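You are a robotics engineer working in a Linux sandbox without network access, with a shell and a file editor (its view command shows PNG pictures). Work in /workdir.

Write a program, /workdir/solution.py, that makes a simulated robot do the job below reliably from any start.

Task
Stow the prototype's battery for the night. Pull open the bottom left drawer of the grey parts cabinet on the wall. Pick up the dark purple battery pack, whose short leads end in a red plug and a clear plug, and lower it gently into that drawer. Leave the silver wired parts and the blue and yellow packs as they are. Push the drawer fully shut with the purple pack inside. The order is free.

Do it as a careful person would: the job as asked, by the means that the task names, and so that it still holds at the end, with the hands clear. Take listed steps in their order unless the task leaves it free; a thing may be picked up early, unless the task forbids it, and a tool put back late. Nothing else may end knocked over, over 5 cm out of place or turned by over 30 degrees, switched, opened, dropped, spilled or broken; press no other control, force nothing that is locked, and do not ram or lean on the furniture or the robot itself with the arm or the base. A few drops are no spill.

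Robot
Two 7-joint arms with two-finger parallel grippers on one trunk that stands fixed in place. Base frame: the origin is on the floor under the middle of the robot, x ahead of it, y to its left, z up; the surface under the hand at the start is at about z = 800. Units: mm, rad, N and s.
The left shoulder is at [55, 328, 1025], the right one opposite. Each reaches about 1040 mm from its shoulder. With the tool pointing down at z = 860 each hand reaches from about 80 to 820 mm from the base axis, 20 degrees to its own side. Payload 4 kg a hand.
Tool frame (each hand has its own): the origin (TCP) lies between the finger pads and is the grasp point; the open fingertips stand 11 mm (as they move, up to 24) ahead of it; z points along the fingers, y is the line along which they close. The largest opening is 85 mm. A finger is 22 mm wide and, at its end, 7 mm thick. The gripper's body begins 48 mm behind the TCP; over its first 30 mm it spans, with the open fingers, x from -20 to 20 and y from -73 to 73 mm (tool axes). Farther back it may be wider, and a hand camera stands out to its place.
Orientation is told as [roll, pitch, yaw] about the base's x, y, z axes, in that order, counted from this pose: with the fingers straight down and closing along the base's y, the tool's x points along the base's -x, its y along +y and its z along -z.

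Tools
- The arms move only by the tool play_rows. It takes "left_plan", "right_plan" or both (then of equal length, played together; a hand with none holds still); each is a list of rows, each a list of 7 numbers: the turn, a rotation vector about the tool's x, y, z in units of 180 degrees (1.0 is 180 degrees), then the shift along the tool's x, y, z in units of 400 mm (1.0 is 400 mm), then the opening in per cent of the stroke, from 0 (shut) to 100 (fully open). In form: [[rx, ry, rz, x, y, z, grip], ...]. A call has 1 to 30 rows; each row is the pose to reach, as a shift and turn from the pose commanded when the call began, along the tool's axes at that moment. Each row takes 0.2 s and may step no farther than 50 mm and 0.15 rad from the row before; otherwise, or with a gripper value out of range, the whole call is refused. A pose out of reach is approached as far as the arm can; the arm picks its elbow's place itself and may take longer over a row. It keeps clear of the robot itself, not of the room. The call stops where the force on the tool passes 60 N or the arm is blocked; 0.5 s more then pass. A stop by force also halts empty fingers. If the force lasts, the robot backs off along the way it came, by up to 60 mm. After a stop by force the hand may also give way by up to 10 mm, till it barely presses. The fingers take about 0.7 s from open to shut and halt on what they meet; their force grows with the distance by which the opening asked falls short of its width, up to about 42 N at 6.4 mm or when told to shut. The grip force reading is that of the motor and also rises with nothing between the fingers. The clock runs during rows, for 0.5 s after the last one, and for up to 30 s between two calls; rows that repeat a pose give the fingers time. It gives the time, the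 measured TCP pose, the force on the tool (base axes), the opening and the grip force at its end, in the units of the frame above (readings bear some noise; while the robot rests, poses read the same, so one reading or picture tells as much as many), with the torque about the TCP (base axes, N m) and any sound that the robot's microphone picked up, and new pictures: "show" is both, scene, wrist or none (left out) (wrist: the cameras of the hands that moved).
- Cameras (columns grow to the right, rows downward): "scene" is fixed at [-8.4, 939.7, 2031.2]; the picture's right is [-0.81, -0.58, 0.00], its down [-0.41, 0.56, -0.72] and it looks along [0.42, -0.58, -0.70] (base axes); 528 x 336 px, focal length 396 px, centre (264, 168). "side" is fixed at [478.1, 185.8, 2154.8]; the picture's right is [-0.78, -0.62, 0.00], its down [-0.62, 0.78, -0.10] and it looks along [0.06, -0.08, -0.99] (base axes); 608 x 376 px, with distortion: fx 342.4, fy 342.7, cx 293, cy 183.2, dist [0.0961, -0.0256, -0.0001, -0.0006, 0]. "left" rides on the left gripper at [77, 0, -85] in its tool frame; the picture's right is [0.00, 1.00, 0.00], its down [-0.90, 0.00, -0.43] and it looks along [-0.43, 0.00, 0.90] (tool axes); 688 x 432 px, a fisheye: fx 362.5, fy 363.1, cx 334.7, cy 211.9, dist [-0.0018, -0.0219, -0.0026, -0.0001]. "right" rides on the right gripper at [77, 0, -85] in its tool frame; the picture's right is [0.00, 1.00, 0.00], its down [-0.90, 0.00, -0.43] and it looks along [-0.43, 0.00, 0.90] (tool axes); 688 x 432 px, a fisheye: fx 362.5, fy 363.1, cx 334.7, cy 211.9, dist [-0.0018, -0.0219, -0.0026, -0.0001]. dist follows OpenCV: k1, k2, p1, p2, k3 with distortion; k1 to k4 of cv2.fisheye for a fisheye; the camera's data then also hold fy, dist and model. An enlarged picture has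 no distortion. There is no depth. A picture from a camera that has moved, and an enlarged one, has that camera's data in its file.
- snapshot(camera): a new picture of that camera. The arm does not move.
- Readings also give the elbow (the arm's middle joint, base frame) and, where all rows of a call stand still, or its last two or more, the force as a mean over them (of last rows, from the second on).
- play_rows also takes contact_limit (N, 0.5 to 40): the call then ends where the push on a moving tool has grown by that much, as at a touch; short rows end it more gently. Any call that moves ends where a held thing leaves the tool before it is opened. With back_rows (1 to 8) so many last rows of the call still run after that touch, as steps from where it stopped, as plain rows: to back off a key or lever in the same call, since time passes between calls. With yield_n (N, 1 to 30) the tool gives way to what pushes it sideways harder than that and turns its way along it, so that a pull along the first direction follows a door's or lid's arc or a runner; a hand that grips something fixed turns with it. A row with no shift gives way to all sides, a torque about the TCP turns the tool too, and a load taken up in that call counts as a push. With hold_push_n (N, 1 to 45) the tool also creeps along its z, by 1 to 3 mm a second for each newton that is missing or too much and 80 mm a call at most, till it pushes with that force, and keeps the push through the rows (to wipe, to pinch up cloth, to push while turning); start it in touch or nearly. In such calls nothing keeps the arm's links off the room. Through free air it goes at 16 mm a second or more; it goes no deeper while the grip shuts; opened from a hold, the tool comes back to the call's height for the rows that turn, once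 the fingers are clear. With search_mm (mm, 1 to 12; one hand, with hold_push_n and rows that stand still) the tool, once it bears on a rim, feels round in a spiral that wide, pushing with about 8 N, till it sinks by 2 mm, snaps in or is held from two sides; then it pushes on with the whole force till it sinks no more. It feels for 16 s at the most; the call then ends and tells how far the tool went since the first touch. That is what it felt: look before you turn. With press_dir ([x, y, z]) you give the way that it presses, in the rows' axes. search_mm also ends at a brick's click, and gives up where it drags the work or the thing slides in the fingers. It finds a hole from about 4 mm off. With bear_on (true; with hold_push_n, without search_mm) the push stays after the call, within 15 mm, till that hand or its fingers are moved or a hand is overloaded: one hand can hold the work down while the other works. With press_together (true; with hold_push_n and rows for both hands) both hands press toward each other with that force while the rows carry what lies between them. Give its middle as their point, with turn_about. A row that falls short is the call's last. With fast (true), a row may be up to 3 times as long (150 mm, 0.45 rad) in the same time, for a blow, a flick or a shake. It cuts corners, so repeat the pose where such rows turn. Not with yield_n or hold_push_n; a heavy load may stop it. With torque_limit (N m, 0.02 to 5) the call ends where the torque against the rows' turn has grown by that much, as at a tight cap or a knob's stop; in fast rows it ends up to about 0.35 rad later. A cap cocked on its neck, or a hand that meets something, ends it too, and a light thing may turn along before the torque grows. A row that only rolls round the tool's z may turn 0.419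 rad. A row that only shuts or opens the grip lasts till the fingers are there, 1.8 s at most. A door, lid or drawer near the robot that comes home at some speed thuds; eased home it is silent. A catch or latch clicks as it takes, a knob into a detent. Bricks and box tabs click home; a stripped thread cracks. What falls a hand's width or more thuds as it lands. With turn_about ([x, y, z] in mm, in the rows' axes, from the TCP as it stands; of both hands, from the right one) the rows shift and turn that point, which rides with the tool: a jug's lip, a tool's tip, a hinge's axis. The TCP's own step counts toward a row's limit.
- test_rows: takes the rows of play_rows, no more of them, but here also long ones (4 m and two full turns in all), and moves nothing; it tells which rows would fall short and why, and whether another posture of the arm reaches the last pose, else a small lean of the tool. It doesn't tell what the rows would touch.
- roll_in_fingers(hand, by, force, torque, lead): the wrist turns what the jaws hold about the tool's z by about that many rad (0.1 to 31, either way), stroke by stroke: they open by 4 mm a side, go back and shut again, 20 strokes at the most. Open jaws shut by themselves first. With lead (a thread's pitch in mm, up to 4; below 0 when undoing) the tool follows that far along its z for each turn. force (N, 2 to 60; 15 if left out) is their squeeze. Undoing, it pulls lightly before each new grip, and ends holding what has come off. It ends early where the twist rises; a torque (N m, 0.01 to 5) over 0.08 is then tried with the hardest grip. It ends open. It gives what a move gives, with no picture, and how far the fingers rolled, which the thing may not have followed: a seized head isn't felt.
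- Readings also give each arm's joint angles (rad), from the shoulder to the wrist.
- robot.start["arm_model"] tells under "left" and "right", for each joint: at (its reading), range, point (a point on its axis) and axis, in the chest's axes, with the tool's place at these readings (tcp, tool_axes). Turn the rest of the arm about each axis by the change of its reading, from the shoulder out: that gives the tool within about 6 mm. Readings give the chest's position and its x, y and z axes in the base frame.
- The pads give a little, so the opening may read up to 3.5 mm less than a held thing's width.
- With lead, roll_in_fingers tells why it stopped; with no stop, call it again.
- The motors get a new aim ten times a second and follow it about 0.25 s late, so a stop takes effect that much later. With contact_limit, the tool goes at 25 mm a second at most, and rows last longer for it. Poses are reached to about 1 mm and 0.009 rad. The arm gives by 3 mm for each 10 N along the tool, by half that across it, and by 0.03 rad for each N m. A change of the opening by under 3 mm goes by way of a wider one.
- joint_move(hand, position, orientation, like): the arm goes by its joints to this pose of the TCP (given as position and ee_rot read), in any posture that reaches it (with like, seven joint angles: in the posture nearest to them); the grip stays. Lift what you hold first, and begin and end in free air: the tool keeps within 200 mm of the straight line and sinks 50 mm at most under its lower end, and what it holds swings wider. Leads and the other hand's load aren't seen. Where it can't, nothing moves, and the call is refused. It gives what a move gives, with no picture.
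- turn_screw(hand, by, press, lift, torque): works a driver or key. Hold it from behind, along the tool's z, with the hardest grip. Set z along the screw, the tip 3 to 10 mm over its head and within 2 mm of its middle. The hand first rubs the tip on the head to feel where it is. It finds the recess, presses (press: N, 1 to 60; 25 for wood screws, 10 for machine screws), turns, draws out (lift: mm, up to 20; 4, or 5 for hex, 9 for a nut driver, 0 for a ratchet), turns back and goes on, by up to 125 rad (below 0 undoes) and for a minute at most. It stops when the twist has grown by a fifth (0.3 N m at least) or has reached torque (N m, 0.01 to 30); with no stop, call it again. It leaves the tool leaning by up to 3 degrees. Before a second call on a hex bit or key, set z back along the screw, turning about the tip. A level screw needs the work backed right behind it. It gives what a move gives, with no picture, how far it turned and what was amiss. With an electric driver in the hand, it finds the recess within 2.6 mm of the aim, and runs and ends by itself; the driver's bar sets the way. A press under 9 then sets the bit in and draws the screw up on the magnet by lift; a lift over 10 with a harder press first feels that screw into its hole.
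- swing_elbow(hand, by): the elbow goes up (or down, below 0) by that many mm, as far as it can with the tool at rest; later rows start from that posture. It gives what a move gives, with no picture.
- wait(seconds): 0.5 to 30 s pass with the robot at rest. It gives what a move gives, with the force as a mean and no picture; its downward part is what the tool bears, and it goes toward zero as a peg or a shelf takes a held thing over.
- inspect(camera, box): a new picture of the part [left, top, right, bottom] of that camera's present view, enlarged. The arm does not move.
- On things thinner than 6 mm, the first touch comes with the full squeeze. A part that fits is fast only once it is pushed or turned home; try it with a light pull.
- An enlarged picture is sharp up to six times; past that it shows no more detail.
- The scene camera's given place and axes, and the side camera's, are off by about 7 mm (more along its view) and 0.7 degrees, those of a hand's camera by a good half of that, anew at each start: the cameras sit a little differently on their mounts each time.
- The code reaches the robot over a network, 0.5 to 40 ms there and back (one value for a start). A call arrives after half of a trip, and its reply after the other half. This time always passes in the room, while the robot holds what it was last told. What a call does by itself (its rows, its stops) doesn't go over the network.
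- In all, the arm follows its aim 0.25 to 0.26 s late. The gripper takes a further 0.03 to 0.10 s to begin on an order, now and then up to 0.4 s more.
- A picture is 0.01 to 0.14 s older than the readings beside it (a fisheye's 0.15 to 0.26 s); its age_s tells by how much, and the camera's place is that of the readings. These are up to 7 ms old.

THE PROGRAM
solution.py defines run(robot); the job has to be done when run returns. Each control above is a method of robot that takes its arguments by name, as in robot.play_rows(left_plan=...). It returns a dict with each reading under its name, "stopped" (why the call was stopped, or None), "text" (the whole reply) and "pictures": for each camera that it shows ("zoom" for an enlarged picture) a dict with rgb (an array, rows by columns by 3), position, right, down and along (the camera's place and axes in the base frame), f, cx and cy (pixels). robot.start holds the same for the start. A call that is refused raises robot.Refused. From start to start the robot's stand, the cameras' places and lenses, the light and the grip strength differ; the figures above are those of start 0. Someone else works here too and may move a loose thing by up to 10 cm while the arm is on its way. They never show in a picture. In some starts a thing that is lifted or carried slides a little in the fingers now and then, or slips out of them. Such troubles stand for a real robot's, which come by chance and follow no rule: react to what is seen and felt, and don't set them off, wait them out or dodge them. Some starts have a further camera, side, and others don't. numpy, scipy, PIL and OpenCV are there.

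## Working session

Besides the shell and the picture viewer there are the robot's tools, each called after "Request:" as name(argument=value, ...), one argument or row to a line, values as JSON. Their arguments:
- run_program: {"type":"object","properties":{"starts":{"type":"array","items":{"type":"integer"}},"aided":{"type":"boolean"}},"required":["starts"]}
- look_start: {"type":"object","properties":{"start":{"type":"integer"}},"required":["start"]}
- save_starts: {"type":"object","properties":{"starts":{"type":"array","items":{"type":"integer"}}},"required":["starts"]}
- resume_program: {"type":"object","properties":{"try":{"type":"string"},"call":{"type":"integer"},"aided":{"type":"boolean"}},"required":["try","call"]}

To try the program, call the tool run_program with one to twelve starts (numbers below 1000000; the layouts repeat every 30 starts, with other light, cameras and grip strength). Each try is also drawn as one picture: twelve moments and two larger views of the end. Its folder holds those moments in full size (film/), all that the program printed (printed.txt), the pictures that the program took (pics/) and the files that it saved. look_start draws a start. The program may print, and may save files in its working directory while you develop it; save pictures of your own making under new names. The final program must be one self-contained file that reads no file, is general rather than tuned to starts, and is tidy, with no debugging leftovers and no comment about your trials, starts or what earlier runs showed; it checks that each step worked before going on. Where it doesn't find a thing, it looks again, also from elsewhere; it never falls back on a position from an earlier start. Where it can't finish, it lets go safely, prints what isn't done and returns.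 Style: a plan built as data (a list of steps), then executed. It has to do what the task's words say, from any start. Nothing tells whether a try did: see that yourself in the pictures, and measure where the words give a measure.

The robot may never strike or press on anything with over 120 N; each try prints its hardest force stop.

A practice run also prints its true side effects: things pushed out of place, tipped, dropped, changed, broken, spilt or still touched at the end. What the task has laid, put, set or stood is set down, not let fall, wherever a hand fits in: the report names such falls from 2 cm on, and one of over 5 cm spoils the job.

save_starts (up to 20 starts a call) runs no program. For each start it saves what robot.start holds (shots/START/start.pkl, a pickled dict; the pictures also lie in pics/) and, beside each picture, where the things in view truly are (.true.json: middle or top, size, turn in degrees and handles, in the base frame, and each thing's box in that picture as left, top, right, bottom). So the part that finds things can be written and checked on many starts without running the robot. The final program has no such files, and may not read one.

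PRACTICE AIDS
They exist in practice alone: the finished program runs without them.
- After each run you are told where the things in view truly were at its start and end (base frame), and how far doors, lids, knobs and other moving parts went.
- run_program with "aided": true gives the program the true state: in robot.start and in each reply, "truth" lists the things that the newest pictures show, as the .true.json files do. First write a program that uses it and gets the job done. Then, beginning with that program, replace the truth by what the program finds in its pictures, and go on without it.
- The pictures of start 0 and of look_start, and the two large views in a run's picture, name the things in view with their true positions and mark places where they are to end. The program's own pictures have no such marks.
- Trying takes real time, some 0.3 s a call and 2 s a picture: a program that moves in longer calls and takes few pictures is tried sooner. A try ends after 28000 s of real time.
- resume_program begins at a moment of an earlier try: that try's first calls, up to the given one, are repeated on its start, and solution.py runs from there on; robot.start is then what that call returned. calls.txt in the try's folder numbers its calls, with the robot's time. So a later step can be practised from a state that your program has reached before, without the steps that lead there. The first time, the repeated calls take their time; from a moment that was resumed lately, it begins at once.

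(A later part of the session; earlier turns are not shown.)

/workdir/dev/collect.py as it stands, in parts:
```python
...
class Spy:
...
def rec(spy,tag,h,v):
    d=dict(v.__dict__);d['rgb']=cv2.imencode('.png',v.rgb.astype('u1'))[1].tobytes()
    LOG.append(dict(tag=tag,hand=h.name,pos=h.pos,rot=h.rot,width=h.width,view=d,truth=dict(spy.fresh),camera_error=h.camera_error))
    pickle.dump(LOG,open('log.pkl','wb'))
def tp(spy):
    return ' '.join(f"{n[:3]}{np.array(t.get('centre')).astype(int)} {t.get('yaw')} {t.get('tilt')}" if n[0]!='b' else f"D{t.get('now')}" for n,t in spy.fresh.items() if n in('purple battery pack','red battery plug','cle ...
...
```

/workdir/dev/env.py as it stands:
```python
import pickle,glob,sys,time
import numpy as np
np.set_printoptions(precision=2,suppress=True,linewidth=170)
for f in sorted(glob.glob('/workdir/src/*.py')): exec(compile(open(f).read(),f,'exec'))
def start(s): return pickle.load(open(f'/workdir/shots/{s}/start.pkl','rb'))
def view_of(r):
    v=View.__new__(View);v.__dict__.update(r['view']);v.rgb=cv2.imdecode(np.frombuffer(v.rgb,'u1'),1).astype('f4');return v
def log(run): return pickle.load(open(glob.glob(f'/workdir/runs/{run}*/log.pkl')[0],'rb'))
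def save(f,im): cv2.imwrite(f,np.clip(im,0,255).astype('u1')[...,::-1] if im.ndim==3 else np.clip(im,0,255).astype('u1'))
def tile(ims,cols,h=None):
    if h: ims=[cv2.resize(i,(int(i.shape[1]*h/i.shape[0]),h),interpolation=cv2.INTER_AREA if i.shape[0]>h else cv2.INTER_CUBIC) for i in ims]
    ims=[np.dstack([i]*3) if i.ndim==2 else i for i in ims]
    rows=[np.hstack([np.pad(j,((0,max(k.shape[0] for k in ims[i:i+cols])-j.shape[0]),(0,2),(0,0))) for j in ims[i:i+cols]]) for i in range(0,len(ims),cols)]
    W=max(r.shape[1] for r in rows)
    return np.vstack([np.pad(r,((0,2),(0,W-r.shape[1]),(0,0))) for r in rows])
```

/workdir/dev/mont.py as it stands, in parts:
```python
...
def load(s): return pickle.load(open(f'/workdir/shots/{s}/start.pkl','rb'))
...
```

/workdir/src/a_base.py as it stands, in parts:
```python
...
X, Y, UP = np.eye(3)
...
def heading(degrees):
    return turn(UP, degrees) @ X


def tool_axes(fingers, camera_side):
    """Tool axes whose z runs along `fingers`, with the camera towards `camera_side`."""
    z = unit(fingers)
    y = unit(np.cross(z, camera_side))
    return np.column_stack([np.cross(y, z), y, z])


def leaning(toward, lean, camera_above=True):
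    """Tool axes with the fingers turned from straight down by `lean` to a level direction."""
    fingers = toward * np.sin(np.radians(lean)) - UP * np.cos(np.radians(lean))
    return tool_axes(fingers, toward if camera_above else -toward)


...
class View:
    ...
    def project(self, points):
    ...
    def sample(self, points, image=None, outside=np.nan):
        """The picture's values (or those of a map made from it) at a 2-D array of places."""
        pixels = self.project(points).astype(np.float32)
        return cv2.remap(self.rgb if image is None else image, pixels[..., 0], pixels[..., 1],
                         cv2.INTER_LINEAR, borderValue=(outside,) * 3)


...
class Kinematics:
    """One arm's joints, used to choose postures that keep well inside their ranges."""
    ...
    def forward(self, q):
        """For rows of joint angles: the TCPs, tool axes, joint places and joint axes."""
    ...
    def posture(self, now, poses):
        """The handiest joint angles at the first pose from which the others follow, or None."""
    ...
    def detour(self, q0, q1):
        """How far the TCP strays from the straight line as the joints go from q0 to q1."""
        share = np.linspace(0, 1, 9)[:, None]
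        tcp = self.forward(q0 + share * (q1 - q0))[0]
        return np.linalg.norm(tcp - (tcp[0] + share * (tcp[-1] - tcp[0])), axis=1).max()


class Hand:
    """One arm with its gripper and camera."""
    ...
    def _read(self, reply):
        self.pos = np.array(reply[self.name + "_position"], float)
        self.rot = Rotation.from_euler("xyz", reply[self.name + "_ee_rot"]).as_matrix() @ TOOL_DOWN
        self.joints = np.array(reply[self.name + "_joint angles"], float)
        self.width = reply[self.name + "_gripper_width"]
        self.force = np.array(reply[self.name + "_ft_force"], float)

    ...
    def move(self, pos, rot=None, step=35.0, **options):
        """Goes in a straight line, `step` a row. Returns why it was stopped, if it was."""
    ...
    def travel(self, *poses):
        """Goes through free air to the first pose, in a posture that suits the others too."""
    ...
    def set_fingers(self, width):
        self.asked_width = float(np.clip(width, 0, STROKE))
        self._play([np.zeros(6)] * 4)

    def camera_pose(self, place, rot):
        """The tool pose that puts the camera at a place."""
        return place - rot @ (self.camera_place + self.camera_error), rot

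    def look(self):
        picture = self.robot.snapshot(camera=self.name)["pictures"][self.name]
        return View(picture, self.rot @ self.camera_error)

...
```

View /workdir/view/a.png

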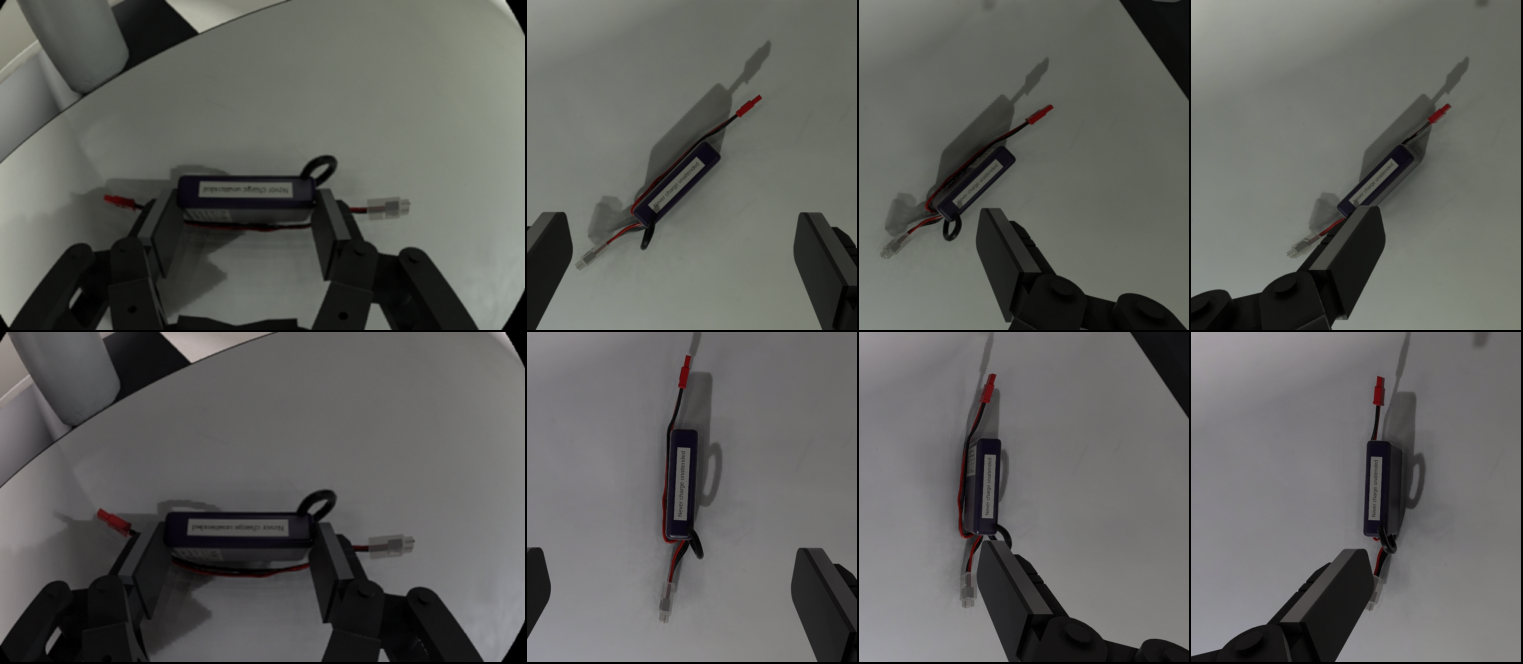

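```bash
cd /workdir && cat dev/model.py | cut -c1-300; cat > dev/resume_head.py <<'E'

def patch_start(robot,s):
    d=pickle.load(open(f'/workdir/shots/{s%30}/start.pkl','rb'))
    st=dict(robot.start)
    print('has',[k for k in ('arm_model','pictures','chest axes') if st.get(k)])
    hands=[]
    class R: pass
    r=R();r.start=d
    for n in('left','right'):
        h=Hand(r,n);h.robot=robot;h._read(st);h.asked_width=h.width;hands.append(h)
    return hands
E
sed '/^def run/,$d' dev/collect.py > dev/spy.py
cat src/a_base.py dev/spy.py dev/resume_head.py - > solution.py <<'E'
def run(robot):
    spy=Spy(robot);L,A=patch_start(spy,5);np.set_printoptions(precision=1,suppress=True)
    Rs=L.rot
    def s(t): rec(spy,t,L,L.look());print(t,L.pos,tp(spy))
    s('down');L.set_fingers(85);s('open')
    p=L.pos
    for k in (.25,.5,.75,1): L.move(p+(-Rs[:,2]*40+UP*10)*k,step=12);s('back')
    L.move(L.pos+UP*30);s('up');L.move(L.pos+UP*40);s('up')
E
```

```text
MODEL={'arm_model': {'left': {'at': [-1.90573, -0.36739, -1.34635, 1.56765, -0.35954, 1.65248, -2.59705], 'range': [[-3.05433, 3.05433], [-2.19911, 2.19911], [-3.05433, 3.05433], [0.03491, 2.53073], [-3.05433, 3.05433], [-2.04204, 2.04204], [-3.05433, 3.05433]], 'point': [[60.0, 330.0, -128.4], [54.
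```

Request:
resume_program(
  try="012_start5",
  call=48,
  aided=true,
)

```text
start 5: the program ran to its end; ended at 92 s after 15 calls; force stops 0; side effects: cabinet drawer1 is still touched; picture: runs/013_start5/film.png
truly, at the start (base frame, mm): bottom left parts cabinet drawer middle [955.0, 76.0, 1089.0], slid to 0.0 (shut 0.0, open 125.0); purple battery pack middle [619.0, 605.0, 843.0], turned -88.0 degrees; bottom left parts cabinet drawer inside top [956.0, 76.0, 1072.0], turned -90.0 degrees; parts dish middle [600.0, -295.0, 821.0], turned -90.0 degrees; bare spare frame middle [534.0, -130.0, 801.0], turned -20.0 degrees; red battery plug middle [608.0, 541.0, 846.0], turned 162.0 degrees; blue spare pack middle [620.0, 205.0, 808.0], turned 0.0 degrees
truly, at the end (base frame, mm): bottom left parts cabinet drawer middle [830.0, 76.0, 1089.0], slid to 124.8 (shut 0.0, open 125.0); purple battery pack middle [339.0, 380.0, 814.0], turned -126.0 degrees; bottom left parts cabinet drawer inside top [832.0, 76.0, 1072.0], turned -90.0 degrees; black sleeved pack cable middle [352.0, 413.0, 827.0]; black pack lead middle [341.0, 370.0, 808.0]; red pack lead middle [342.0, 369.0, 807.0]; red battery plug middle [304.0, 327.0, 822.0], turned 64.0 degrees; red balance lead middle [368.0, 416.0, 810.0]; clear balance plug middle [386.0, 434.0, 814.0], turned -127.0 degrees; spare distance sensor middle [904.0, -21.0, 1074.0], turned -90.0 degrees; third left parts cabinet drawer middle [955.0, 76.0, 1162.0], slid to 0.0 (shut 0.0, open 125.0); bottom second parts cabinet drawer middle [955.0, -21.0, 1089.0], slid to 0.0 (shut 0.0, open 125.0); sensor tester press arm middle [896.0, 15.0, 936.0], turned to 100.0 degrees (shut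 0.0, open 100.0); third second parts cabinet drawer middle [955.0, -21.0, 1162.0], slid to 0.0 (shut 0.0, open 125.0); second left parts cabinet drawer middle [955.0, 76.0, 1235.0], slid to 0.0 (shut 0.0, open 125.0); second second parts cabinet drawer middle [955.0, -21.0, 1235.0], slid to 0.0 (shut 0.0, open 125.0)
truly, parts that move: bottom left parts cabinet drawer slides from 0 (shut) to 125 (open) mm: 0 at the start, 0 to 124.8 on the way, 124.8 at the end; programmer press arm turns from 0 (shut) to 100 (open) degrees: 100 at the start, 100 to 100 on the way, 100 at the end; third third parts cabinet drawer slides from 0 (shut) to 125 (open) mm: 0 at the start, 0 to 0 on the way, 0 at the end; bottom third parts cabinet drawer slides from 0 (shut) to 125 (open) mm: 0 at the start, 0 to 0 on the way, 0 at the end; third right parts cabinet drawer slides from 0 (shut) to 125 (open) mm: 0 at the start, 0 to 0 on the way, 0 at the end; sensor tester press arm turns from 0 (shut) to 100 (open) degrees: 100 at the start, 100 to 100 on the way, 100 at the end; third second parts cabinet drawer slides from 0 (shut) to 125 (open) mm: 0 at the start, 0 to 0 on the way, 0 at the end; bottom second parts cabinet drawer slides from 0 (shut) to 125 (open) mm: 0 at the start, 0 to 0 on the way, 0 at the end
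has ['arm_model', 'chest axes']
down [354.1 369.8 827.7] D124.8 pur[340 380 814] -125.0 90 red[303 324 813] 74.0 98 cle[386 435 814] -125.0 64
open [354.2 369.8 827.8] D124.8 pur[339 380 814] -126.0 90 red[304 327 822] 64.0 105 cle[386 434 814] -127.0 64
back [361.1 364.7 836.2] D124.8 pur[339 380 814] -126.0 90 red[304 327 822] 64.0 105 cle[386 434 814] -127.0 64
back [366.8 360.9 845.3] D124.8 pur[339 380 814] -126.0 90 red[304 327 822] 64.0 105 cle[386 434 814] -127.0 64
back [373.6 356.7 854.1] D124.8 pur[339 380 814] -126.0 90 red[304 327 822] 64.0 105 cle[386 434 814] -127.0 64
back [379.6 352.3 862.6] D124.8 pur[339 380 814] -126.0 90 red[304 327 822] 64.0 105 cle[386 434 814] -127.0 64
up [380.3 352.3 892.4] D124.8 pur[339 380 814] -126.0 90 red[304 327 822] 64.0 105 cle[386 434 814] -127.0 64
up [380.8 351.7 931.8] D124.8 pur[339 380 814] -126.0 90 red[304 327 822] 64.0 105 cle[386 434 814] -127.0 64
```

```bash
cd /workdir && cat src/a_base.py dev/spy.py dev/resume_head.py - > solution.py <<'E'
def run(robot):
    spy=Spy(robot);L,A=patch_start(spy,5);np.set_printoptions(precision=2,suppress=True)
    def s(t): rec(spy,t,L,L.look());print(t,L.pos,L.joints,tp(spy))
    s('up');q0=L.joints
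    out=heading(-125);R=leaning(out,25);c=np.array([340,380,814.]);side=np.cross(UP,out)
    poses=[L.camera_pose(c+UP*200+out*a+side*b,R) for a,b in [(0,0),(0,70),(0,-70),(50,0)]]
    L.travel(*poses);s('there')
    sh=np.linspace(0,1,13)[:,None];p,r,_,_=L.kinematics.forward(q0+sh*(L.joints-q0))
    for a,b in zip(p,r): print(a.round(),b[:,2],(a+b@[98,0,-95]).round())
E
```

```text
(no output)
```

Request:
resume_program(
  try="012_start5",
  call=51,
  aided=true,
)

```text
start 5: the program ran to its end; ended at 102 s after 3 calls; force stops 0; side effects: cabinet drawer1 is still touched; picture: runs/014_start5/film.png
truly, at the start (base frame, mm): bottom left parts cabinet drawer middle [955.0, 76.0, 1089.0], slid to 0.0 (shut 0.0, open 125.0); purple battery pack middle [619.0, 605.0, 843.0], turned -88.0 degrees; bottom left parts cabinet drawer inside top [956.0, 76.0, 1072.0], turned -90.0 degrees; parts dish middle [600.0, -295.0, 821.0], turned -90.0 degrees; bare spare frame middle [534.0, -130.0, 801.0], turned -20.0 degrees; red battery plug middle [608.0, 541.0, 846.0], turned 162.0 degrees; blue spare pack middle [620.0, 205.0, 808.0], turned 0.0 degrees
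truly, at the end (base frame, mm): bottom left parts cabinet drawer middle [830.0, 76.0, 1089.0], slid to 124.8 (shut 0.0, open 125.0); purple battery pack middle [339.0, 380.0, 814.0], turned -125.0 degrees; bottom left parts cabinet drawer inside top [832.0, 76.0, 1072.0], turned -90.0 degrees; black sleeved pack cable middle [351.0, 413.0, 827.0]; red balance lead middle [367.0, 416.0, 810.0]; clear balance plug middle [385.0, 435.0, 814.0], turned -126.0 degrees; black pack lead middle [341.0, 370.0, 808.0]; red pack lead middle [342.0, 369.0, 807.0]; red battery plug middle [304.0, 326.0, 822.0], turned 65.0 degrees; spare distance sensor middle [904.0, -21.0, 1074.0], turned -90.0 degrees; third left parts cabinet drawer middle [955.0, 76.0, 1162.0], slid to 0.0 (shut 0.0, open 125.0); bottom second parts cabinet drawer middle [955.0, -21.0, 1089.0], slid to 0.0 (shut 0.0, open 125.0); sensor tester press arm middle [896.0, 15.0, 936.0], turned to 100.0 degrees (shut 0.0, open 100.0); third second parts cabinet drawer middle [955.0, -21.0, 1162.0], slid to 0.0 (shut 0.0, open 125.0); second left parts cabinet drawer middle [955.0, 76.0, 1235.0], slid to 0.0 (shut 0.0, open 125.0); second second parts cabinet drawer middle [955.0, -21.0, 1235.0], slid to 0.0 (shut 0.0, open 125.0)
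truly, parts that move: bottom left parts cabinet drawer slides from 0 (shut) to 125 (open) mm: 0 at the start, 0 to 124.8 on the way, 124.8 at the end; third left parts cabinet drawer slides from 0 (shut) to 125 (open) mm: 0 at the start, 0 to 0 on the way, 0 at the end; bottom second parts cabinet drawer slides from 0 (shut) to 125 (open) mm: 0 at the start, 0 to 0 on the way, 0 at the end; sensor tester press arm turns from 0 (shut) to 100 (open) degrees: 100 at the start, 100 to 100 on the way, 100 at the end; third second parts cabinet drawer slides from 0 (shut) to 125 (open) mm: 0 at the start, 0 to 0 on the way, 0 at the end; second left parts cabinet drawer slides from 0 (shut) to 125 (open) mm: 0 at the start, 0 to 0 on the way, 0 at the end; second second parts cabinet drawer slides from 0 (shut) to 125 (open) mm: 0 at the start, 0 to 0 on the way, 0 at the end
has ['arm_model', 'chest axes']
up [380.3 352.  931.8] [ 0.56  0.83  0.59  1.52  0.07  1.66 -2.51] D124.8 pur[339 380 814] -125.0 90 red[304 326 822] 65.0 105 cle[385 435 814] -126.0 64
there [358.5 407.7 905.1] [-1.09  0.69 -0.99  1.84  0.26  1.23  2.19] D124.8 pur[339 380 814] -125.0 90 cle[385 435 814] -126.0 64 red[304 326 822] 65.0 105
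[381. 352. 932.] [-0.64  0.45 -0.62] [ 393.  344. 1068.]
[373. 366. 913.] [-0.68  0.38 -0.63] [ 413.  398. 1040.]
[364. 377. 897.] [-0.7   0.3  -0.65] [432. 438. 999.]
[357. 385. 884.] [-0.71  0.22 -0.67] [449. 458. 953.]
[350. 390. 874.] [-0.7   0.14 -0.7 ] [463. 458. 910.]
[345. 393. 867.] [-0.69  0.06 -0.72] [473. 439. 881.]
[342. 394. 863.] [-0.66 -0.02 -0.75] [478. 409. 870.]
[341. 395. 863.] [-0.62 -0.09 -0.78] [476. 377. 880.]
[342. 396. 865.] [-0.57 -0.16 -0.81] [464. 350. 907.]
[345. 397. 871.] [-0.5  -0.22 -0.84] [442. 334. 944.]
[349. 399. 880.] [-0.42 -0.28 -0.86] [410. 332. 982.]
[354. 403. 891.] [-0.34 -0.32 -0.89] [ 371.  344. 1013.]
[359. 407. 905.] [-0.25 -0.35 -0.9 ] [ 331.  368. 1033.]
```

```bash
cd /workdir && cat > /tmp/a.py <<'E'
exec(open('/workdir/dev/env.py').read())
K=Kinematics(start(2),'left')
q0=np.array([-0.7,0.7,0,1.8,-1.4,0.4,-1.3]);out=[]
RP=leaning(X,41)
for sp in ([400,700],[400,620],[340,620],[340,720],[400,800],[400,540],[420,100],[420,0]):
  for hd in range(-60,91,30):
    c=np.array([*sp,814.]);a=heading(hd)
    Rg=leaning(a,59);tcp=c-a*8+UP*2+Rg[:,0]*11-Rg[:,2]*24
    n=np.cross(UP,a);Rs=tool_axes(-UP*np.sin(np.radians(38))-n*np.cos(np.radians(38)),UP)
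    d=c-Rs[:,2]*18
    p2=K.posture(q0,[(d+UP*100,Rs),(d,Rs)])
    if p2 is None: continue
    p1=K.posture(p2,[(tcp-Rg[:,2]*20+UP*80,Rg),(tcp,Rg)])
    if p1 is None: continue
    p3=K.posture(p1,[(np.array([600,180,1190.]),RP),(np.array([830,76,1120.]),RP)])
    print(sp,hd,p2.round(1),p1.round(1),p3.round(1),np.abs(p2-q0).max().round(1),np.abs(p2-p1).max().round(1),np.abs(p3-p1).max().round(1))
E
python /tmp/a.py
```

```text
[400, 700] 90 [-1.8  0.7 -0.7  2.  -1.   0.5  2.2] [-0.3  0.6 -0.2  2.2 -1.6 -1.1  0.4] [-0.5  0.4 -1.4  1.5 -2.2 -1.1  2.2] 3.5 1.8 1.7
[400, 620] 0 [-1.   1.  -0.1  1.  -0.4  1.9  2.6] [-2.3  1.  -1.3  2.3 -0.3  0.1  1.6] [-0.5  0.4 -1.4  1.5  0.9  1.1 -0.9] 3.9 1.9 2.6
[400, 620] 90 [-2.1  0.9 -1.3  2.3 -2.5 -0.1 -2.6] [-0.3  0.6 -0.4  2.2 -1.8 -1.3  0.4] [-0.5  0.4 -1.4  1.5 -2.2 -1.1  2.2] 1.4 3.0 1.8
[340, 620] 0 [-1.1  1.  -0.1  1.1 -0.3  1.9  2.7] [-2.4  0.9 -1.2  2.3 -0.7  0.3  2.1] [-0.5  0.4 -1.4  1.5  0.9  1.1 -0.9] 4.0 1.6 3.1
[340, 620] 90 [-2.4  1.  -1.4  2.3 -2.6 -0.2 -2.3] [-0.4  0.6 -0.6  2.4 -1.7 -1.4  0.2] [-0.5  0.4 -1.4  1.5 -2.2 -1.1  2.2] 1.7 2.5 2.0
[340, 720] 90 [-2.   0.7 -0.8  2.  -0.8  0.6  2.1] [-0.6  0.6 -0.3  2.3 -1.4 -1.1  0.3] [-0.5  0.4 -1.4  1.5 -2.2 -1.1  2.2] 3.4 1.8 1.8
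[400, 800] 60 [-1.4  0.9 -0.   1.2 -0.8  1.5  2.2] [-1.2  0.6 -0.5  2.4 -0.5 -0.9  0.4] [ 0.1  0.1 -0.4  1.5  0.4  0.9 -0.6] 3.5 2.4 1.8
[400, 800] 90 [-1.8  0.8 -0.6  1.7 -0.8  0.7  2. ] [-0.5  0.6 -0.   2.1 -1.4 -0.9  0.5] [-0.5  0.4 -1.4  1.5 -2.2 -1.1  2.2] 3.3 1.6 1.6
[420, 0] 0 [-0.4  0.8 -0.9  2.1 -0.8  0.4  2. ] [ 0.9  0.7 -0.7  2.2 -1.5 -1.5  0.4] [-0.5  0.4 -1.4  1.5 -2.2 -1.1  2.2] 3.3 1.8 1.8
```

```bash
cd /workdir && cat > /tmp/b.py <<'E'
exec(open('/workdir/dev/env.py').read())
L=log('012_start3');vs=[view_of(r) for r in L if r['tag']=='survey']
xs=np.arange(1000,100,-2.);ys=np.arange(1100,-300,-2.)
P=np.stack([*np.meshgrid(xs,ys,indexing='ij'),np.full((len(xs),len(ys)),800.)],-1)
ims=[np.nan_to_num(v.sample(P))*1.3 for v in vs]
for im in ims:
    for x in range(200,1000,100): cv2.putText(im,str(x),(0,int((1000-x)/2)),0,.4,(255,255,0))
    for y in range(-200,1100,100): cv2.putText(im,str(y),(int((1100-y)/2),445),0,.4,(255,255,0))
save('/workdir/view/a.png',tile(ims+[v.rgb for v in vs],2))
E
python /tmp/b.py
```

```text
(no output)
```

View /workdir/view/a.png

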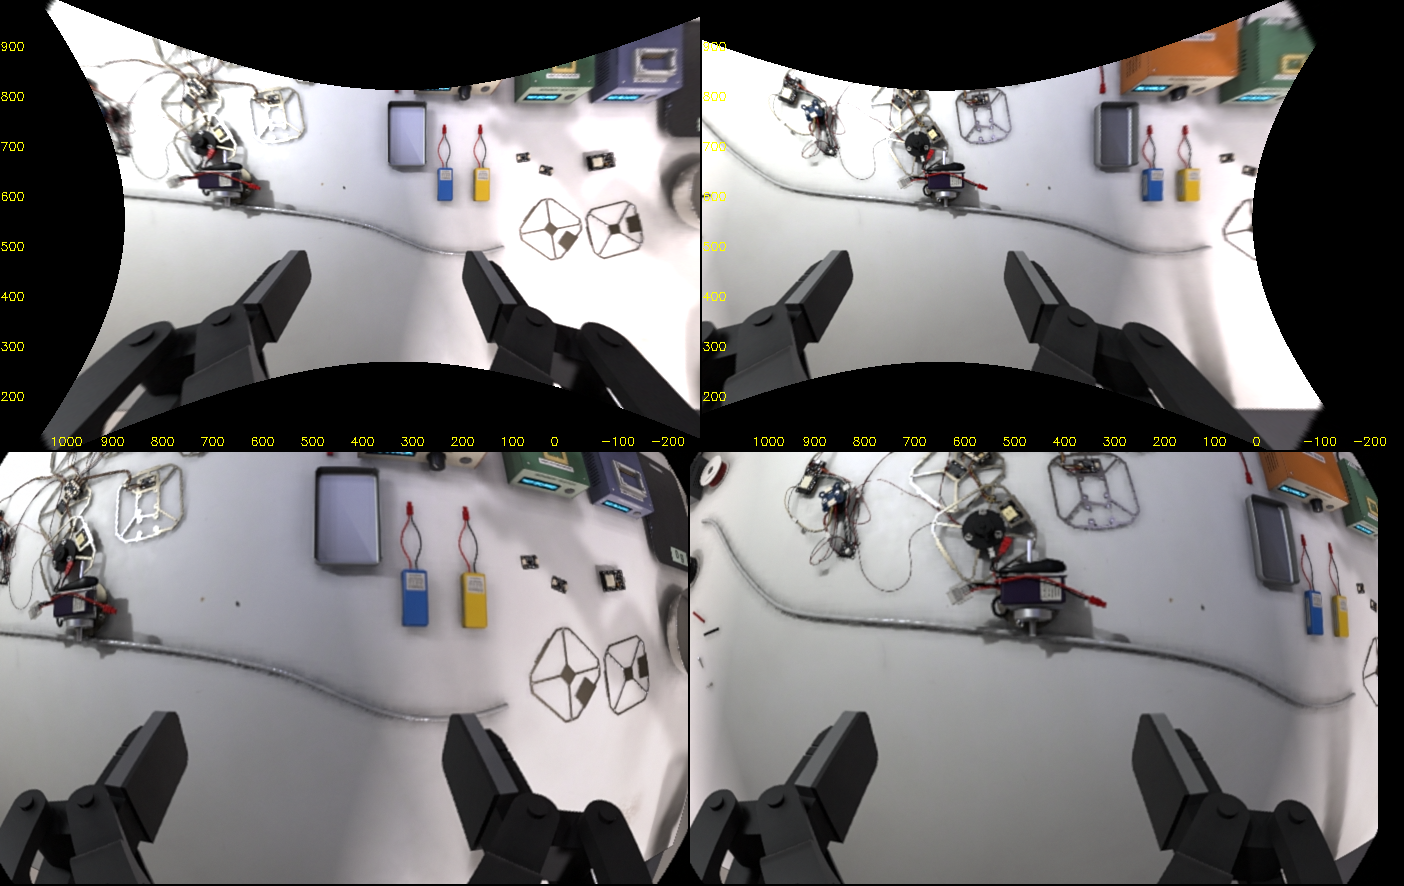

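```bash
cd /workdir && cat > /tmp/a.py <<'E'
exec(open('/workdir/dev/env.py').read())
K=Kinematics(start(3),'left')
q0=np.array([-0.8,1.1,-0.5,1.5,-0.1,1.6,2.6]);RP=leaning(X,41)
q1=K.posture(q0,[(np.array([600,180,1190.]),RP),(np.array([830,76,1120.]),RP)]);print(q1)
sh=np.linspace(0,1,9)[:,None];p,r,pts,_=K.forward(q0+sh*(q1-q0))
for a,b,c in zip(p,r,pts): print(a.round(),b[:,2],c[3].round(),c[5].round())
E
python /tmp/a.py; grep -h -i -A3 "test" runs/00[3-6]*/printed.txt | head -20 | cut -c1-400
```

```text
[ 0.1   0.15 -0.37  1.49  0.45  0.9  -0.63]
[359. 375. 850.] [-0.54 -0.71 -0.44] [ 316.  602. 1218.] [528. 596. 986.]
[388. 375. 849.] [-0.54 -0.56 -0.64] [ 325.  556. 1261.] [ 554.  547. 1046.]
[424. 373. 859.] [-0.47 -0.38 -0.8 ] [ 323.  508. 1301.] [ 570.  491. 1106.]
[466. 365. 882.] [-0.35 -0.22 -0.91] [ 311.  461. 1336.] [ 573.  432. 1165.]
[509. 347. 919.] [-0.17 -0.08 -0.98] [ 287.  419. 1368.] [ 562.  372. 1223.]
[549. 319. 969.] [ 0.03  0.02 -1.  ] [ 255.  383. 1394.] [ 539.  313. 1278.]
[ 581.  280. 1032.] [ 0.25  0.07 -0.96] [ 215.  355. 1415.] [ 502.  260. 1331.]
[ 600.  233. 1107.] [ 0.47  0.06 -0.88] [ 169.  337. 1431.] [ 455.  215. 1379.]
[ 600.  180. 1190.] [ 0.66  0.   -0.75] [ 121.  330. 1441.] [ 397.  180. 1424.]
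```

```bash
cd /workdir && tail -3 runs/012_start3/calls.txt; cat src/a_base.py dev/spy.py dev/resume_head.py - > solution.py <<'E'
def run(robot):
    spy=Spy(robot);L,A=patch_start(spy,3);np.set_printoptions(precision=2,suppress=True);L.asked_width=0
    print(L.pos,L.joints,A.pos,A.joints,robot.start['right_elbow'])
    RP=leaning(X,41);off=L.rot.T@(np.array([337,379,913.])-L.pos)
    tab=np.array([881,76,1104.]);inn=X;left=Y
    end=tab+inn*(-125+3+83+3)+UP*(-32+23)
    at=lambda dx,dz: end+inn*dx+UP*dz-RP@off
    poses=[(at(-230,90)+left*100,RP),(at(-60,80),RP),(at(0,20),RP),(at(0,0),RP)]
    q=L.kinematics.posture(L.joints,poses);print(q,poses[0][0],L.kinematics.detour(L.joints,q))
    rows=[[*(Rotation.from_matrix(L.rot.T@r).as_rotvec()/np.pi),*(L.rot.T@(p-L.pos)/400),0] for p,r in poses]
    o=robot.test_rows(left_plan=[[float(v) for v in r] for r in rows]);print({k:v for k,v in o.items()})
    for name,f in (('like',lambda:L.travel(*poses)),('high',lambda:L.travel((poses[0][0]+UP*0-inn*100+left*100,RP),*poses)),('rows',lambda:L.move(*poses[0]))):
        try: print(name,f(),L.pos,L.joints);break
        except robot.Refused as e: print(name,e)
E
```

```text
69 124.2 s snapshot
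70 126.4 s play_rows
71 126.4 s snapshot
```

Request:
resume_program(
  try="012_start3",
  call=72,
  aided=true,
)

```text
refused: call: 1 to 71 in that try
```

Request:
resume_program(
  try="012_start3",
  call=70,
  aided=true,
)

```text
start 3: the program ran to its end; ended at 136 s after 3 calls; force stops 0; side effects: battery is still touched; cabinet drawer1 is still touched; wire is still touched; picture: runs/015_start3/film.png
truly, at the start (base frame, mm): bottom left parts cabinet drawer middle [955.0, 76.0, 1089.0], slid to 0.0 (shut 0.0, open 125.0); purple battery pack middle [619.0, 605.0, 843.0], turned -88.0 degrees; bottom left parts cabinet drawer inside top [956.0, 76.0, 1072.0], turned -90.0 degrees; parts dish middle [600.0, -295.0, 821.0], turned -90.0 degrees; bare spare frame middle [534.0, -130.0, 801.0], turned -20.0 degrees; red battery plug middle [608.0, 541.0, 846.0], turned 162.0 degrees; blue spare pack middle [620.0, 205.0, 808.0], turned 0.0 degrees
truly, at the end (base frame, mm): bottom left parts cabinet drawer middle [830.0, 76.0, 1089.0], slid to 124.8 (shut 0.0, open 125.0); purple battery pack middle [515.0, 276.0, 1184.0], turned -1.0 degrees; bottom left parts cabinet drawer inside top [832.0, 76.0, 1072.0], turned -90.0 degrees; black sleeved pack cable middle [487.0, 270.0, 1208.0]; black pack lead middle [520.0, 284.0, 1174.0]; red pack lead middle [520.0, 285.0, 1173.0]; clear balance plug middle [448.0, 283.0, 1206.0], turned 0.0 degrees; spare distance sensor middle [904.0, -21.0, 1074.0], turned -90.0 degrees; third left parts cabinet drawer middle [955.0, 76.0, 1162.0], slid to 0.0 (shut 0.0, open 125.0); bottom second parts cabinet drawer middle [955.0, -21.0, 1089.0], slid to 0.0 (shut 0.0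, open 125.0); sensor tester press arm middle [896.0, 15.0, 936.0], turned to 100.0 degrees (shut 0.0, open 100.0); third second parts cabinet drawer middle [955.0, -21.0, 1162.0], slid to 0.0 (shut 0.0, open 125.0); second left parts cabinet drawer middle [955.0, 76.0, 1235.0], slid to 0.0 (shut 0.0, open 125.0); second second parts cabinet drawer middle [955.0, -21.0, 1235.0], slid to 0.0 (shut 0.0, open 125.0); brass standoff middle [944.0, -123.0, 1147.0], turned -96.0 degrees; bottom third parts cabinet drawer middle [955.0, -118.0, 1089.0], slid to 0.0 (shut 0.0, open 125.0)
truly, parts that move: bottom left parts cabinet drawer slides from 0 (shut) to 125 (open) mm: 0 at the start, 0 to 124.8 on the way, 124.8 at the end; programmer press arm turns from 0 (shut) to 100 (open) degrees: 100 at the start, 100 to 100 on the way, 100 at the end; third third parts cabinet drawer slides from 0 (shut) to 125 (open) mm: 0 at the start, 0 to 0 on the way, 0 at the end; bottom third parts cabinet drawer slides from 0 (shut) to 125 (open) mm: 0 at the start, 0 to 0 on the way, 0 at the end; sensor tester press arm turns from 0 (shut) to 100 (open) degrees: 100 at the start, 100 to 100 on the way, 100 at the end; bottom second parts cabinet drawer slides from 0 (shut) to 125 (open) mm: 0 at the start, 0 to 0 on the way, 0 at the end; third left parts cabinet drawer slides from 0 (shut) to 125 (open) mm: 0 at the start, 0 to 0 on the way, 0 at the end; third second parts cabinet drawer slides from 0 (shut) to 125 (open) mm: 0 at the start, 0 to 0 on the way, 0 at the end
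'black sleeved pack cable', 'centre': [352.0, 410.0, 926.0], 'corners': [[355.0, 416.0, 927.0], [355.0, 416.0, 923.0], [347.0, 402.0, 928.0], [347.0, 402.0, 928.0]], 'top_z': 935.0}, {'name': 'black pack lead', 'centre': [338.0, 368.0, 904.0], 'corners': [[363.0, 402.0, 899.0], [356.0, 404.0, 901.0], [305.0, 331.0, 915.0], [305.0, 331.0, 915.0]], 'top_z': 915.0}, {'name': 'red pack lead', 'centre': [338.0, 367.0, 904.0], 'corners': [[365.0, 402.0, 903.0], [358.0, 405.0, 903.0], [304.0, 330.0, 913.0], [304.0, 330.0, 913.0]], 'top_z': 913.0}, {'name': 'clear balance plug', 'centre': [385.0, 431.0, 913.0], 'size': [18.0, 7.0, 21.0], 'yaw': -127.0, 'tilt': 64, 'foot_top_z': [900.0, 926.0]}, {'name': 'red battery plug', 'centre': [299.0, 325.0, 916.0], 'size': [7.0, 4.0, 18.0], 'yaw': 53.0, 'tilt': 103, 'foot_top_z': [910.0, 921.0]}, {'name': 'spare distance sensor', 'centre': [904.0, -21.0, 1074.0], 'size': [25.0, 18.0, 4.0], 'yaw': -90.0, 'tilt': 0, 'foot_top_z': [1072.0, 1076.0]}, {'name': 'third left parts cabinet drawer', 'centre': [955.0, 76.0, 1162.0], 'handles': [[872.0, 76.0, 1177.0]], 'moves': 'slides', 'axis': [-1.0, 0.0, 0.0], 'now': 0.0, 'shut_open': [0.0, 125.0]}, {'name': 'bottom second parts cabinet drawer', 'centre': [955.0, -21.0, 1089.0], 'handles': [[872.0, -21.0, 1104.0]], 'moves': 'slides', 'axis': [-1.0, 0.0, 0.0], 'now': 0.0, 'shut_open': [0.0, 125.0]}, {'name': 'sensor tester press arm', 'centre': [896.0, 15.0, 936.0], 'handles': [[902.0, 15.0, 967.0]], 'moves': 'turns', 'axis': [0.0, 1.0, 0.0], 'pivot': [882.0, 15.0, 863.0], 'now': 100.0, 'shut_open': [0.0, 100.0]}, {'name': 'third second parts cabinet drawer', 'centre': [955.0, -21.0, 1162.0], 'handles': [[872.0, -21.0, 1177.0]], 'moves': 'slides', 'axis': [-1.0, 0.0, 0.0], 'now': 0.0, 'shut_open':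 [0.0, 125.0]}, {'name': 'second left parts cabinet drawer', 'centre': [955.0, 76.0, 1235.0], 'handles': [[872.0, 76.0, 1250.0]], 'moves': 'slides', 'axis': [-1.0, 0.0, 0.0], 'now': 0.0, 'shut_open': [0.0, 125.0]}, {'name': 'second second parts cabinet drawer', 'centre': [955.0, -21.0, 1235.0], 'handles': [[872.0, -21.0, 1250.0]], 'moves': 'slides', 'axis': [-1.0, 0.0, 0.0], 'now': 0.0, 'shut_open': [0.0, 125.0]}, {'name': 'brass standoff', 'centre': [944.0, -123.0, 1147.0], 'size': [5.0, 26.0, 5.0], 'yaw': -96.0, 'tilt': 0, 'foot_top_z': [1145.0, 1149.0]}], 'pictures': {}}
like it found no way there; nothing moved
high None [ 499.2  276.2 1215.6] [-0.55 -0.2  -0.58  1.7  -0.1   0.9  -0.02]
```

```bash
cd /workdir && cut -c1-900 runs/015_start3/printed.txt | head -5
```

```text
has ['arm_model', 'chest axes']
[351.6 398.8 937.3] [-0.84  0.88 -0.49  1.51 -0.14  1.73  2.59] [ 729.6   54.5 1104.3] [-0.09  0.86 -0.72  1.7   0.48 -0.71 -1.39] [372.6, -367.0, 1305.0]
[ 0.11  0.15 -0.38  1.4   0.44  0.98 -0.6 ] [ 599.18  175.75 1215.75] 120.65034601605757
{'stopped': None, 'text': 'every row is in reach', 'every row is in reach': '', 'truth': [{'name': 'bottom left parts cabinet drawer', 'centre': [830.0, 76.0, 1089.0], 'handles': [[747.0, 76.0, 1104.0]], 'moves': 'slides', 'axis': [-1.0, 0.0, 0.0], 'now': 124.8, 'shut_open': [0.0, 125.0]}, {'name': 'purple battery pack', 'centre': [336.0, 379.0, 912.0], 'size': [63.0, 28.0, 16.0], 'yaw': -128.0, 'tilt': 90, 'foot_top_z': [898.0, 927.0]}, {'name': 'bottom left parts cabinet drawer inside', 'top': [832.0, 76.0, 1072.0], 'size': [83.0, 145.0], 'yaw': -90.0}, {'name': 'black sleeved pack cable', 'centre': [352.0, 410.0, 926.0], 'corners': [[355.0, 416.0, 927.0], [355.0, 416.0, 923.0], [347.0, 402.0, 928.0], [347.0, 402.0, 928.0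]], 'top_z': 935.0}, {'name': 'black pack lead', 'centre': [338.0, 368.0, 904.0], 'corners': [[363.0, 402.0, 899.0], [356.0, 404.0, 901.0], [305.0, 331.0, 915.0], [305
like it found no way there; nothing moved
```

```bash
cd /workdir && cat > /tmp/b.py <<'E'
exec(open('/workdir/dev/env.py').read())
ims=[]
for run in ('011','012_start1','012_start3','012_start4','012_start5'):
    L=log(run)
    ims+=[view_of(r).rgb for r in L if r['tag']=='wall'][:1]+[view_of(r).rgb for r in L if r['tag']=='tab']
print([i.shape for i in ims[:3]])
save('/workdir/view/a.png',tile(ims[:12],6,330))
E
python /tmp/b.py
```

```text
[(432, 688, 3), (688, 688, 3), (688, 688, 3)]
```

View /workdir/view/a.png

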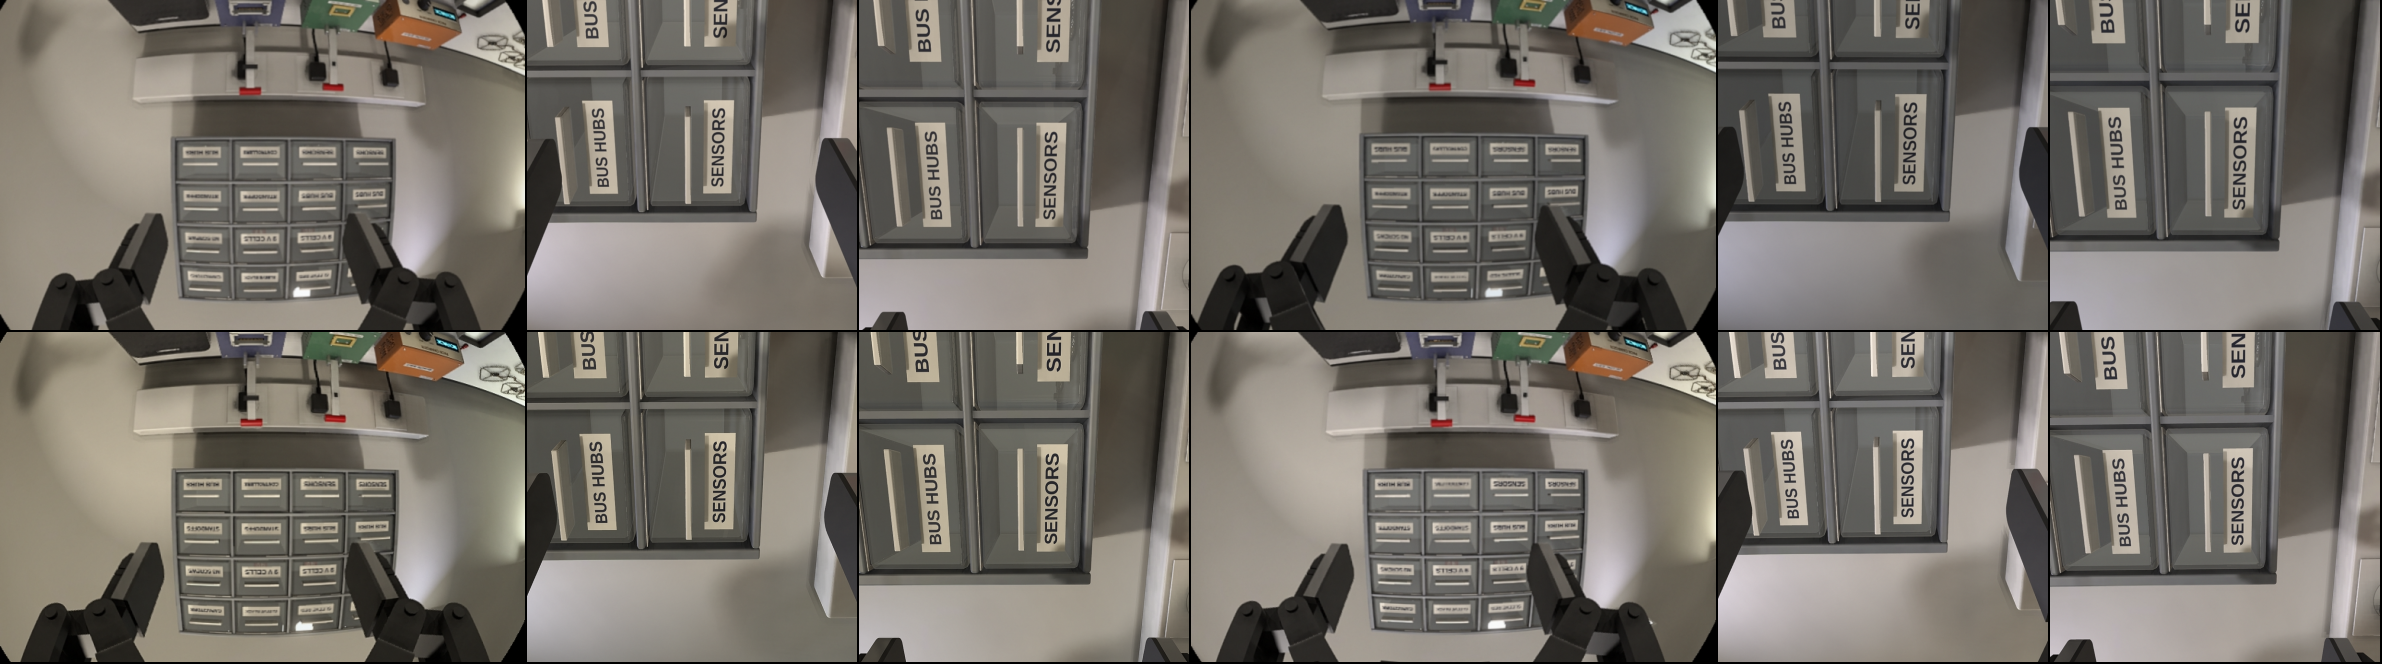

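```bash
cd /workdir && cat > /tmp/b.py <<'E'
exec(open('/workdir/dev/env.py').read())
ims=[]
def white(rgb):
    f=rgb.reshape(-1,3);l=f.mean(1);ok=(f.max(1)<250)&(l>np.percentile(l,55));return np.median(f[ok],0)
for run in ('011','012_start1','012_start3','012_start4','012_start5'):
    L=log(run)
    vs=[view_of(r) for r in L if r['tag']=='cradle']
    for v in (vs[0],vs[1],vs[2]):
        w=white(v.rgb);c=v.project(np.array([619,605,843.])).astype(int)
        im=v.rgb[c[1]-130:c[1]+130,c[0]-190:c[0]+190]/w
        ims.append(255*im**0.6*0.9)
        g=np.log(cv2.GaussianBlur(im,(0,0),1.5)+0.02);
        ims.append(np.dstack([128+200*(g[...,0]-g[...,1]),128+0*g[...,0],128+200*(g[...,2]-g[...,1])]))
        print(run,w,(v.sample(np.array([[[613,615,851.],[612,625,851]]]))[0]/w).round(2).tolist())
save('/workdir/view/a.png',tile(ims,6,230))
E
python /tmp/b.py
```

```text
011 [197. 186. 168.] [[0.1599999964237213, 0.10999999940395355, 0.20999999344348907], [0.1599999964237213, 0.11999999731779099, 0.2199999988079071]]
011 [207. 196. 177.] [[0.23000000417232513, 0.20000000298023224, 0.27000001072883606], [0.25, 0.23000000417232513, 0.28999999165534973]]
011 [197. 187. 170.] [[0.1599999964237213, 0.10999999940395355, 0.20999999344348907], [0.17000000178813934, 0.11999999731779099, 0.2199999988079071]]
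012_start1 [185. 179. 165.] [[0.15000000596046448, 0.10999999940395355, 0.20999999344348907], [0.17000000178813934, 0.12999999523162842, 0.2199999988079071]]
012_start1 [205. 198. 183.] [[0.2199999988079071, 0.1899999976158142, 0.27000001072883606], [0.23999999463558197, 0.20999999344348907, 0.2800000011920929]]
012_start1 [167. 161. 150.] [[0.15000000596046448, 0.10999999940395355, 0.20999999344348907], [0.15000000596046448, 0.11999999731779099, 0.20999999344348907]]
012_start3 [176. 177. 182.] [[0.15000000596046448, 0.10999999940395355, 0.20999999344348907], [0.15000000596046448, 0.10999999940395355, 0.20999999344348907]]
012_start3 [191. 192. 197.] [[0.1599999964237213, 0.14000000059604645, 0.20000000298023224], [0.17000000178813934, 0.15000000596046448, 0.20000000298023224]]
012_start3 [181. 182. 188.] [[0.15000000596046448, 0.11999999731779099, 0.2199999988079071], [0.12999999523162842, 0.10999999940395355, 0.20000000298023224]]
012_start4 [197. 193. 174.] [[0.1599999964237213, 0.10999999940395355, 0.2199999988079071], [0.1599999964237213, 0.11999999731779099, 0.2199999988079071]]
012_start4 [183. 179. 162.] [[0.20000000298023224, 0.17000000178813934, 0.25], [0.23000000417232513, 0.20000000298023224, 0.27000001072883606]]
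012_start4 [172. 168. 154.] [[0.1599999964237213, 0.11999999731779099, 0.2199999988079071], [0.15000000596046448, 0.11999999731779099, 0.2199999988079071]]
012_start5 [180. 188. 177.] [[0.15000000596046448, 0.10999999940395355, 0.20999999344348907], [0.15000000596046448, 0.10999999940395355, 0.20999999344348907]]
012_start5 [188. 197. 186.] [[0.20999999344348907, 0.1899999976158142, 0.25999999046325684], [0.23000000417232513, 0.20999999344348907, 0.2800000011920929]]
012_start5 [174. 182. 174.] [[0.15000000596046448, 0.11999999731779099, 0.20999999344348907], [0.15000000596046448, 0.11999999731779099, 0.2199999988079071]]
```

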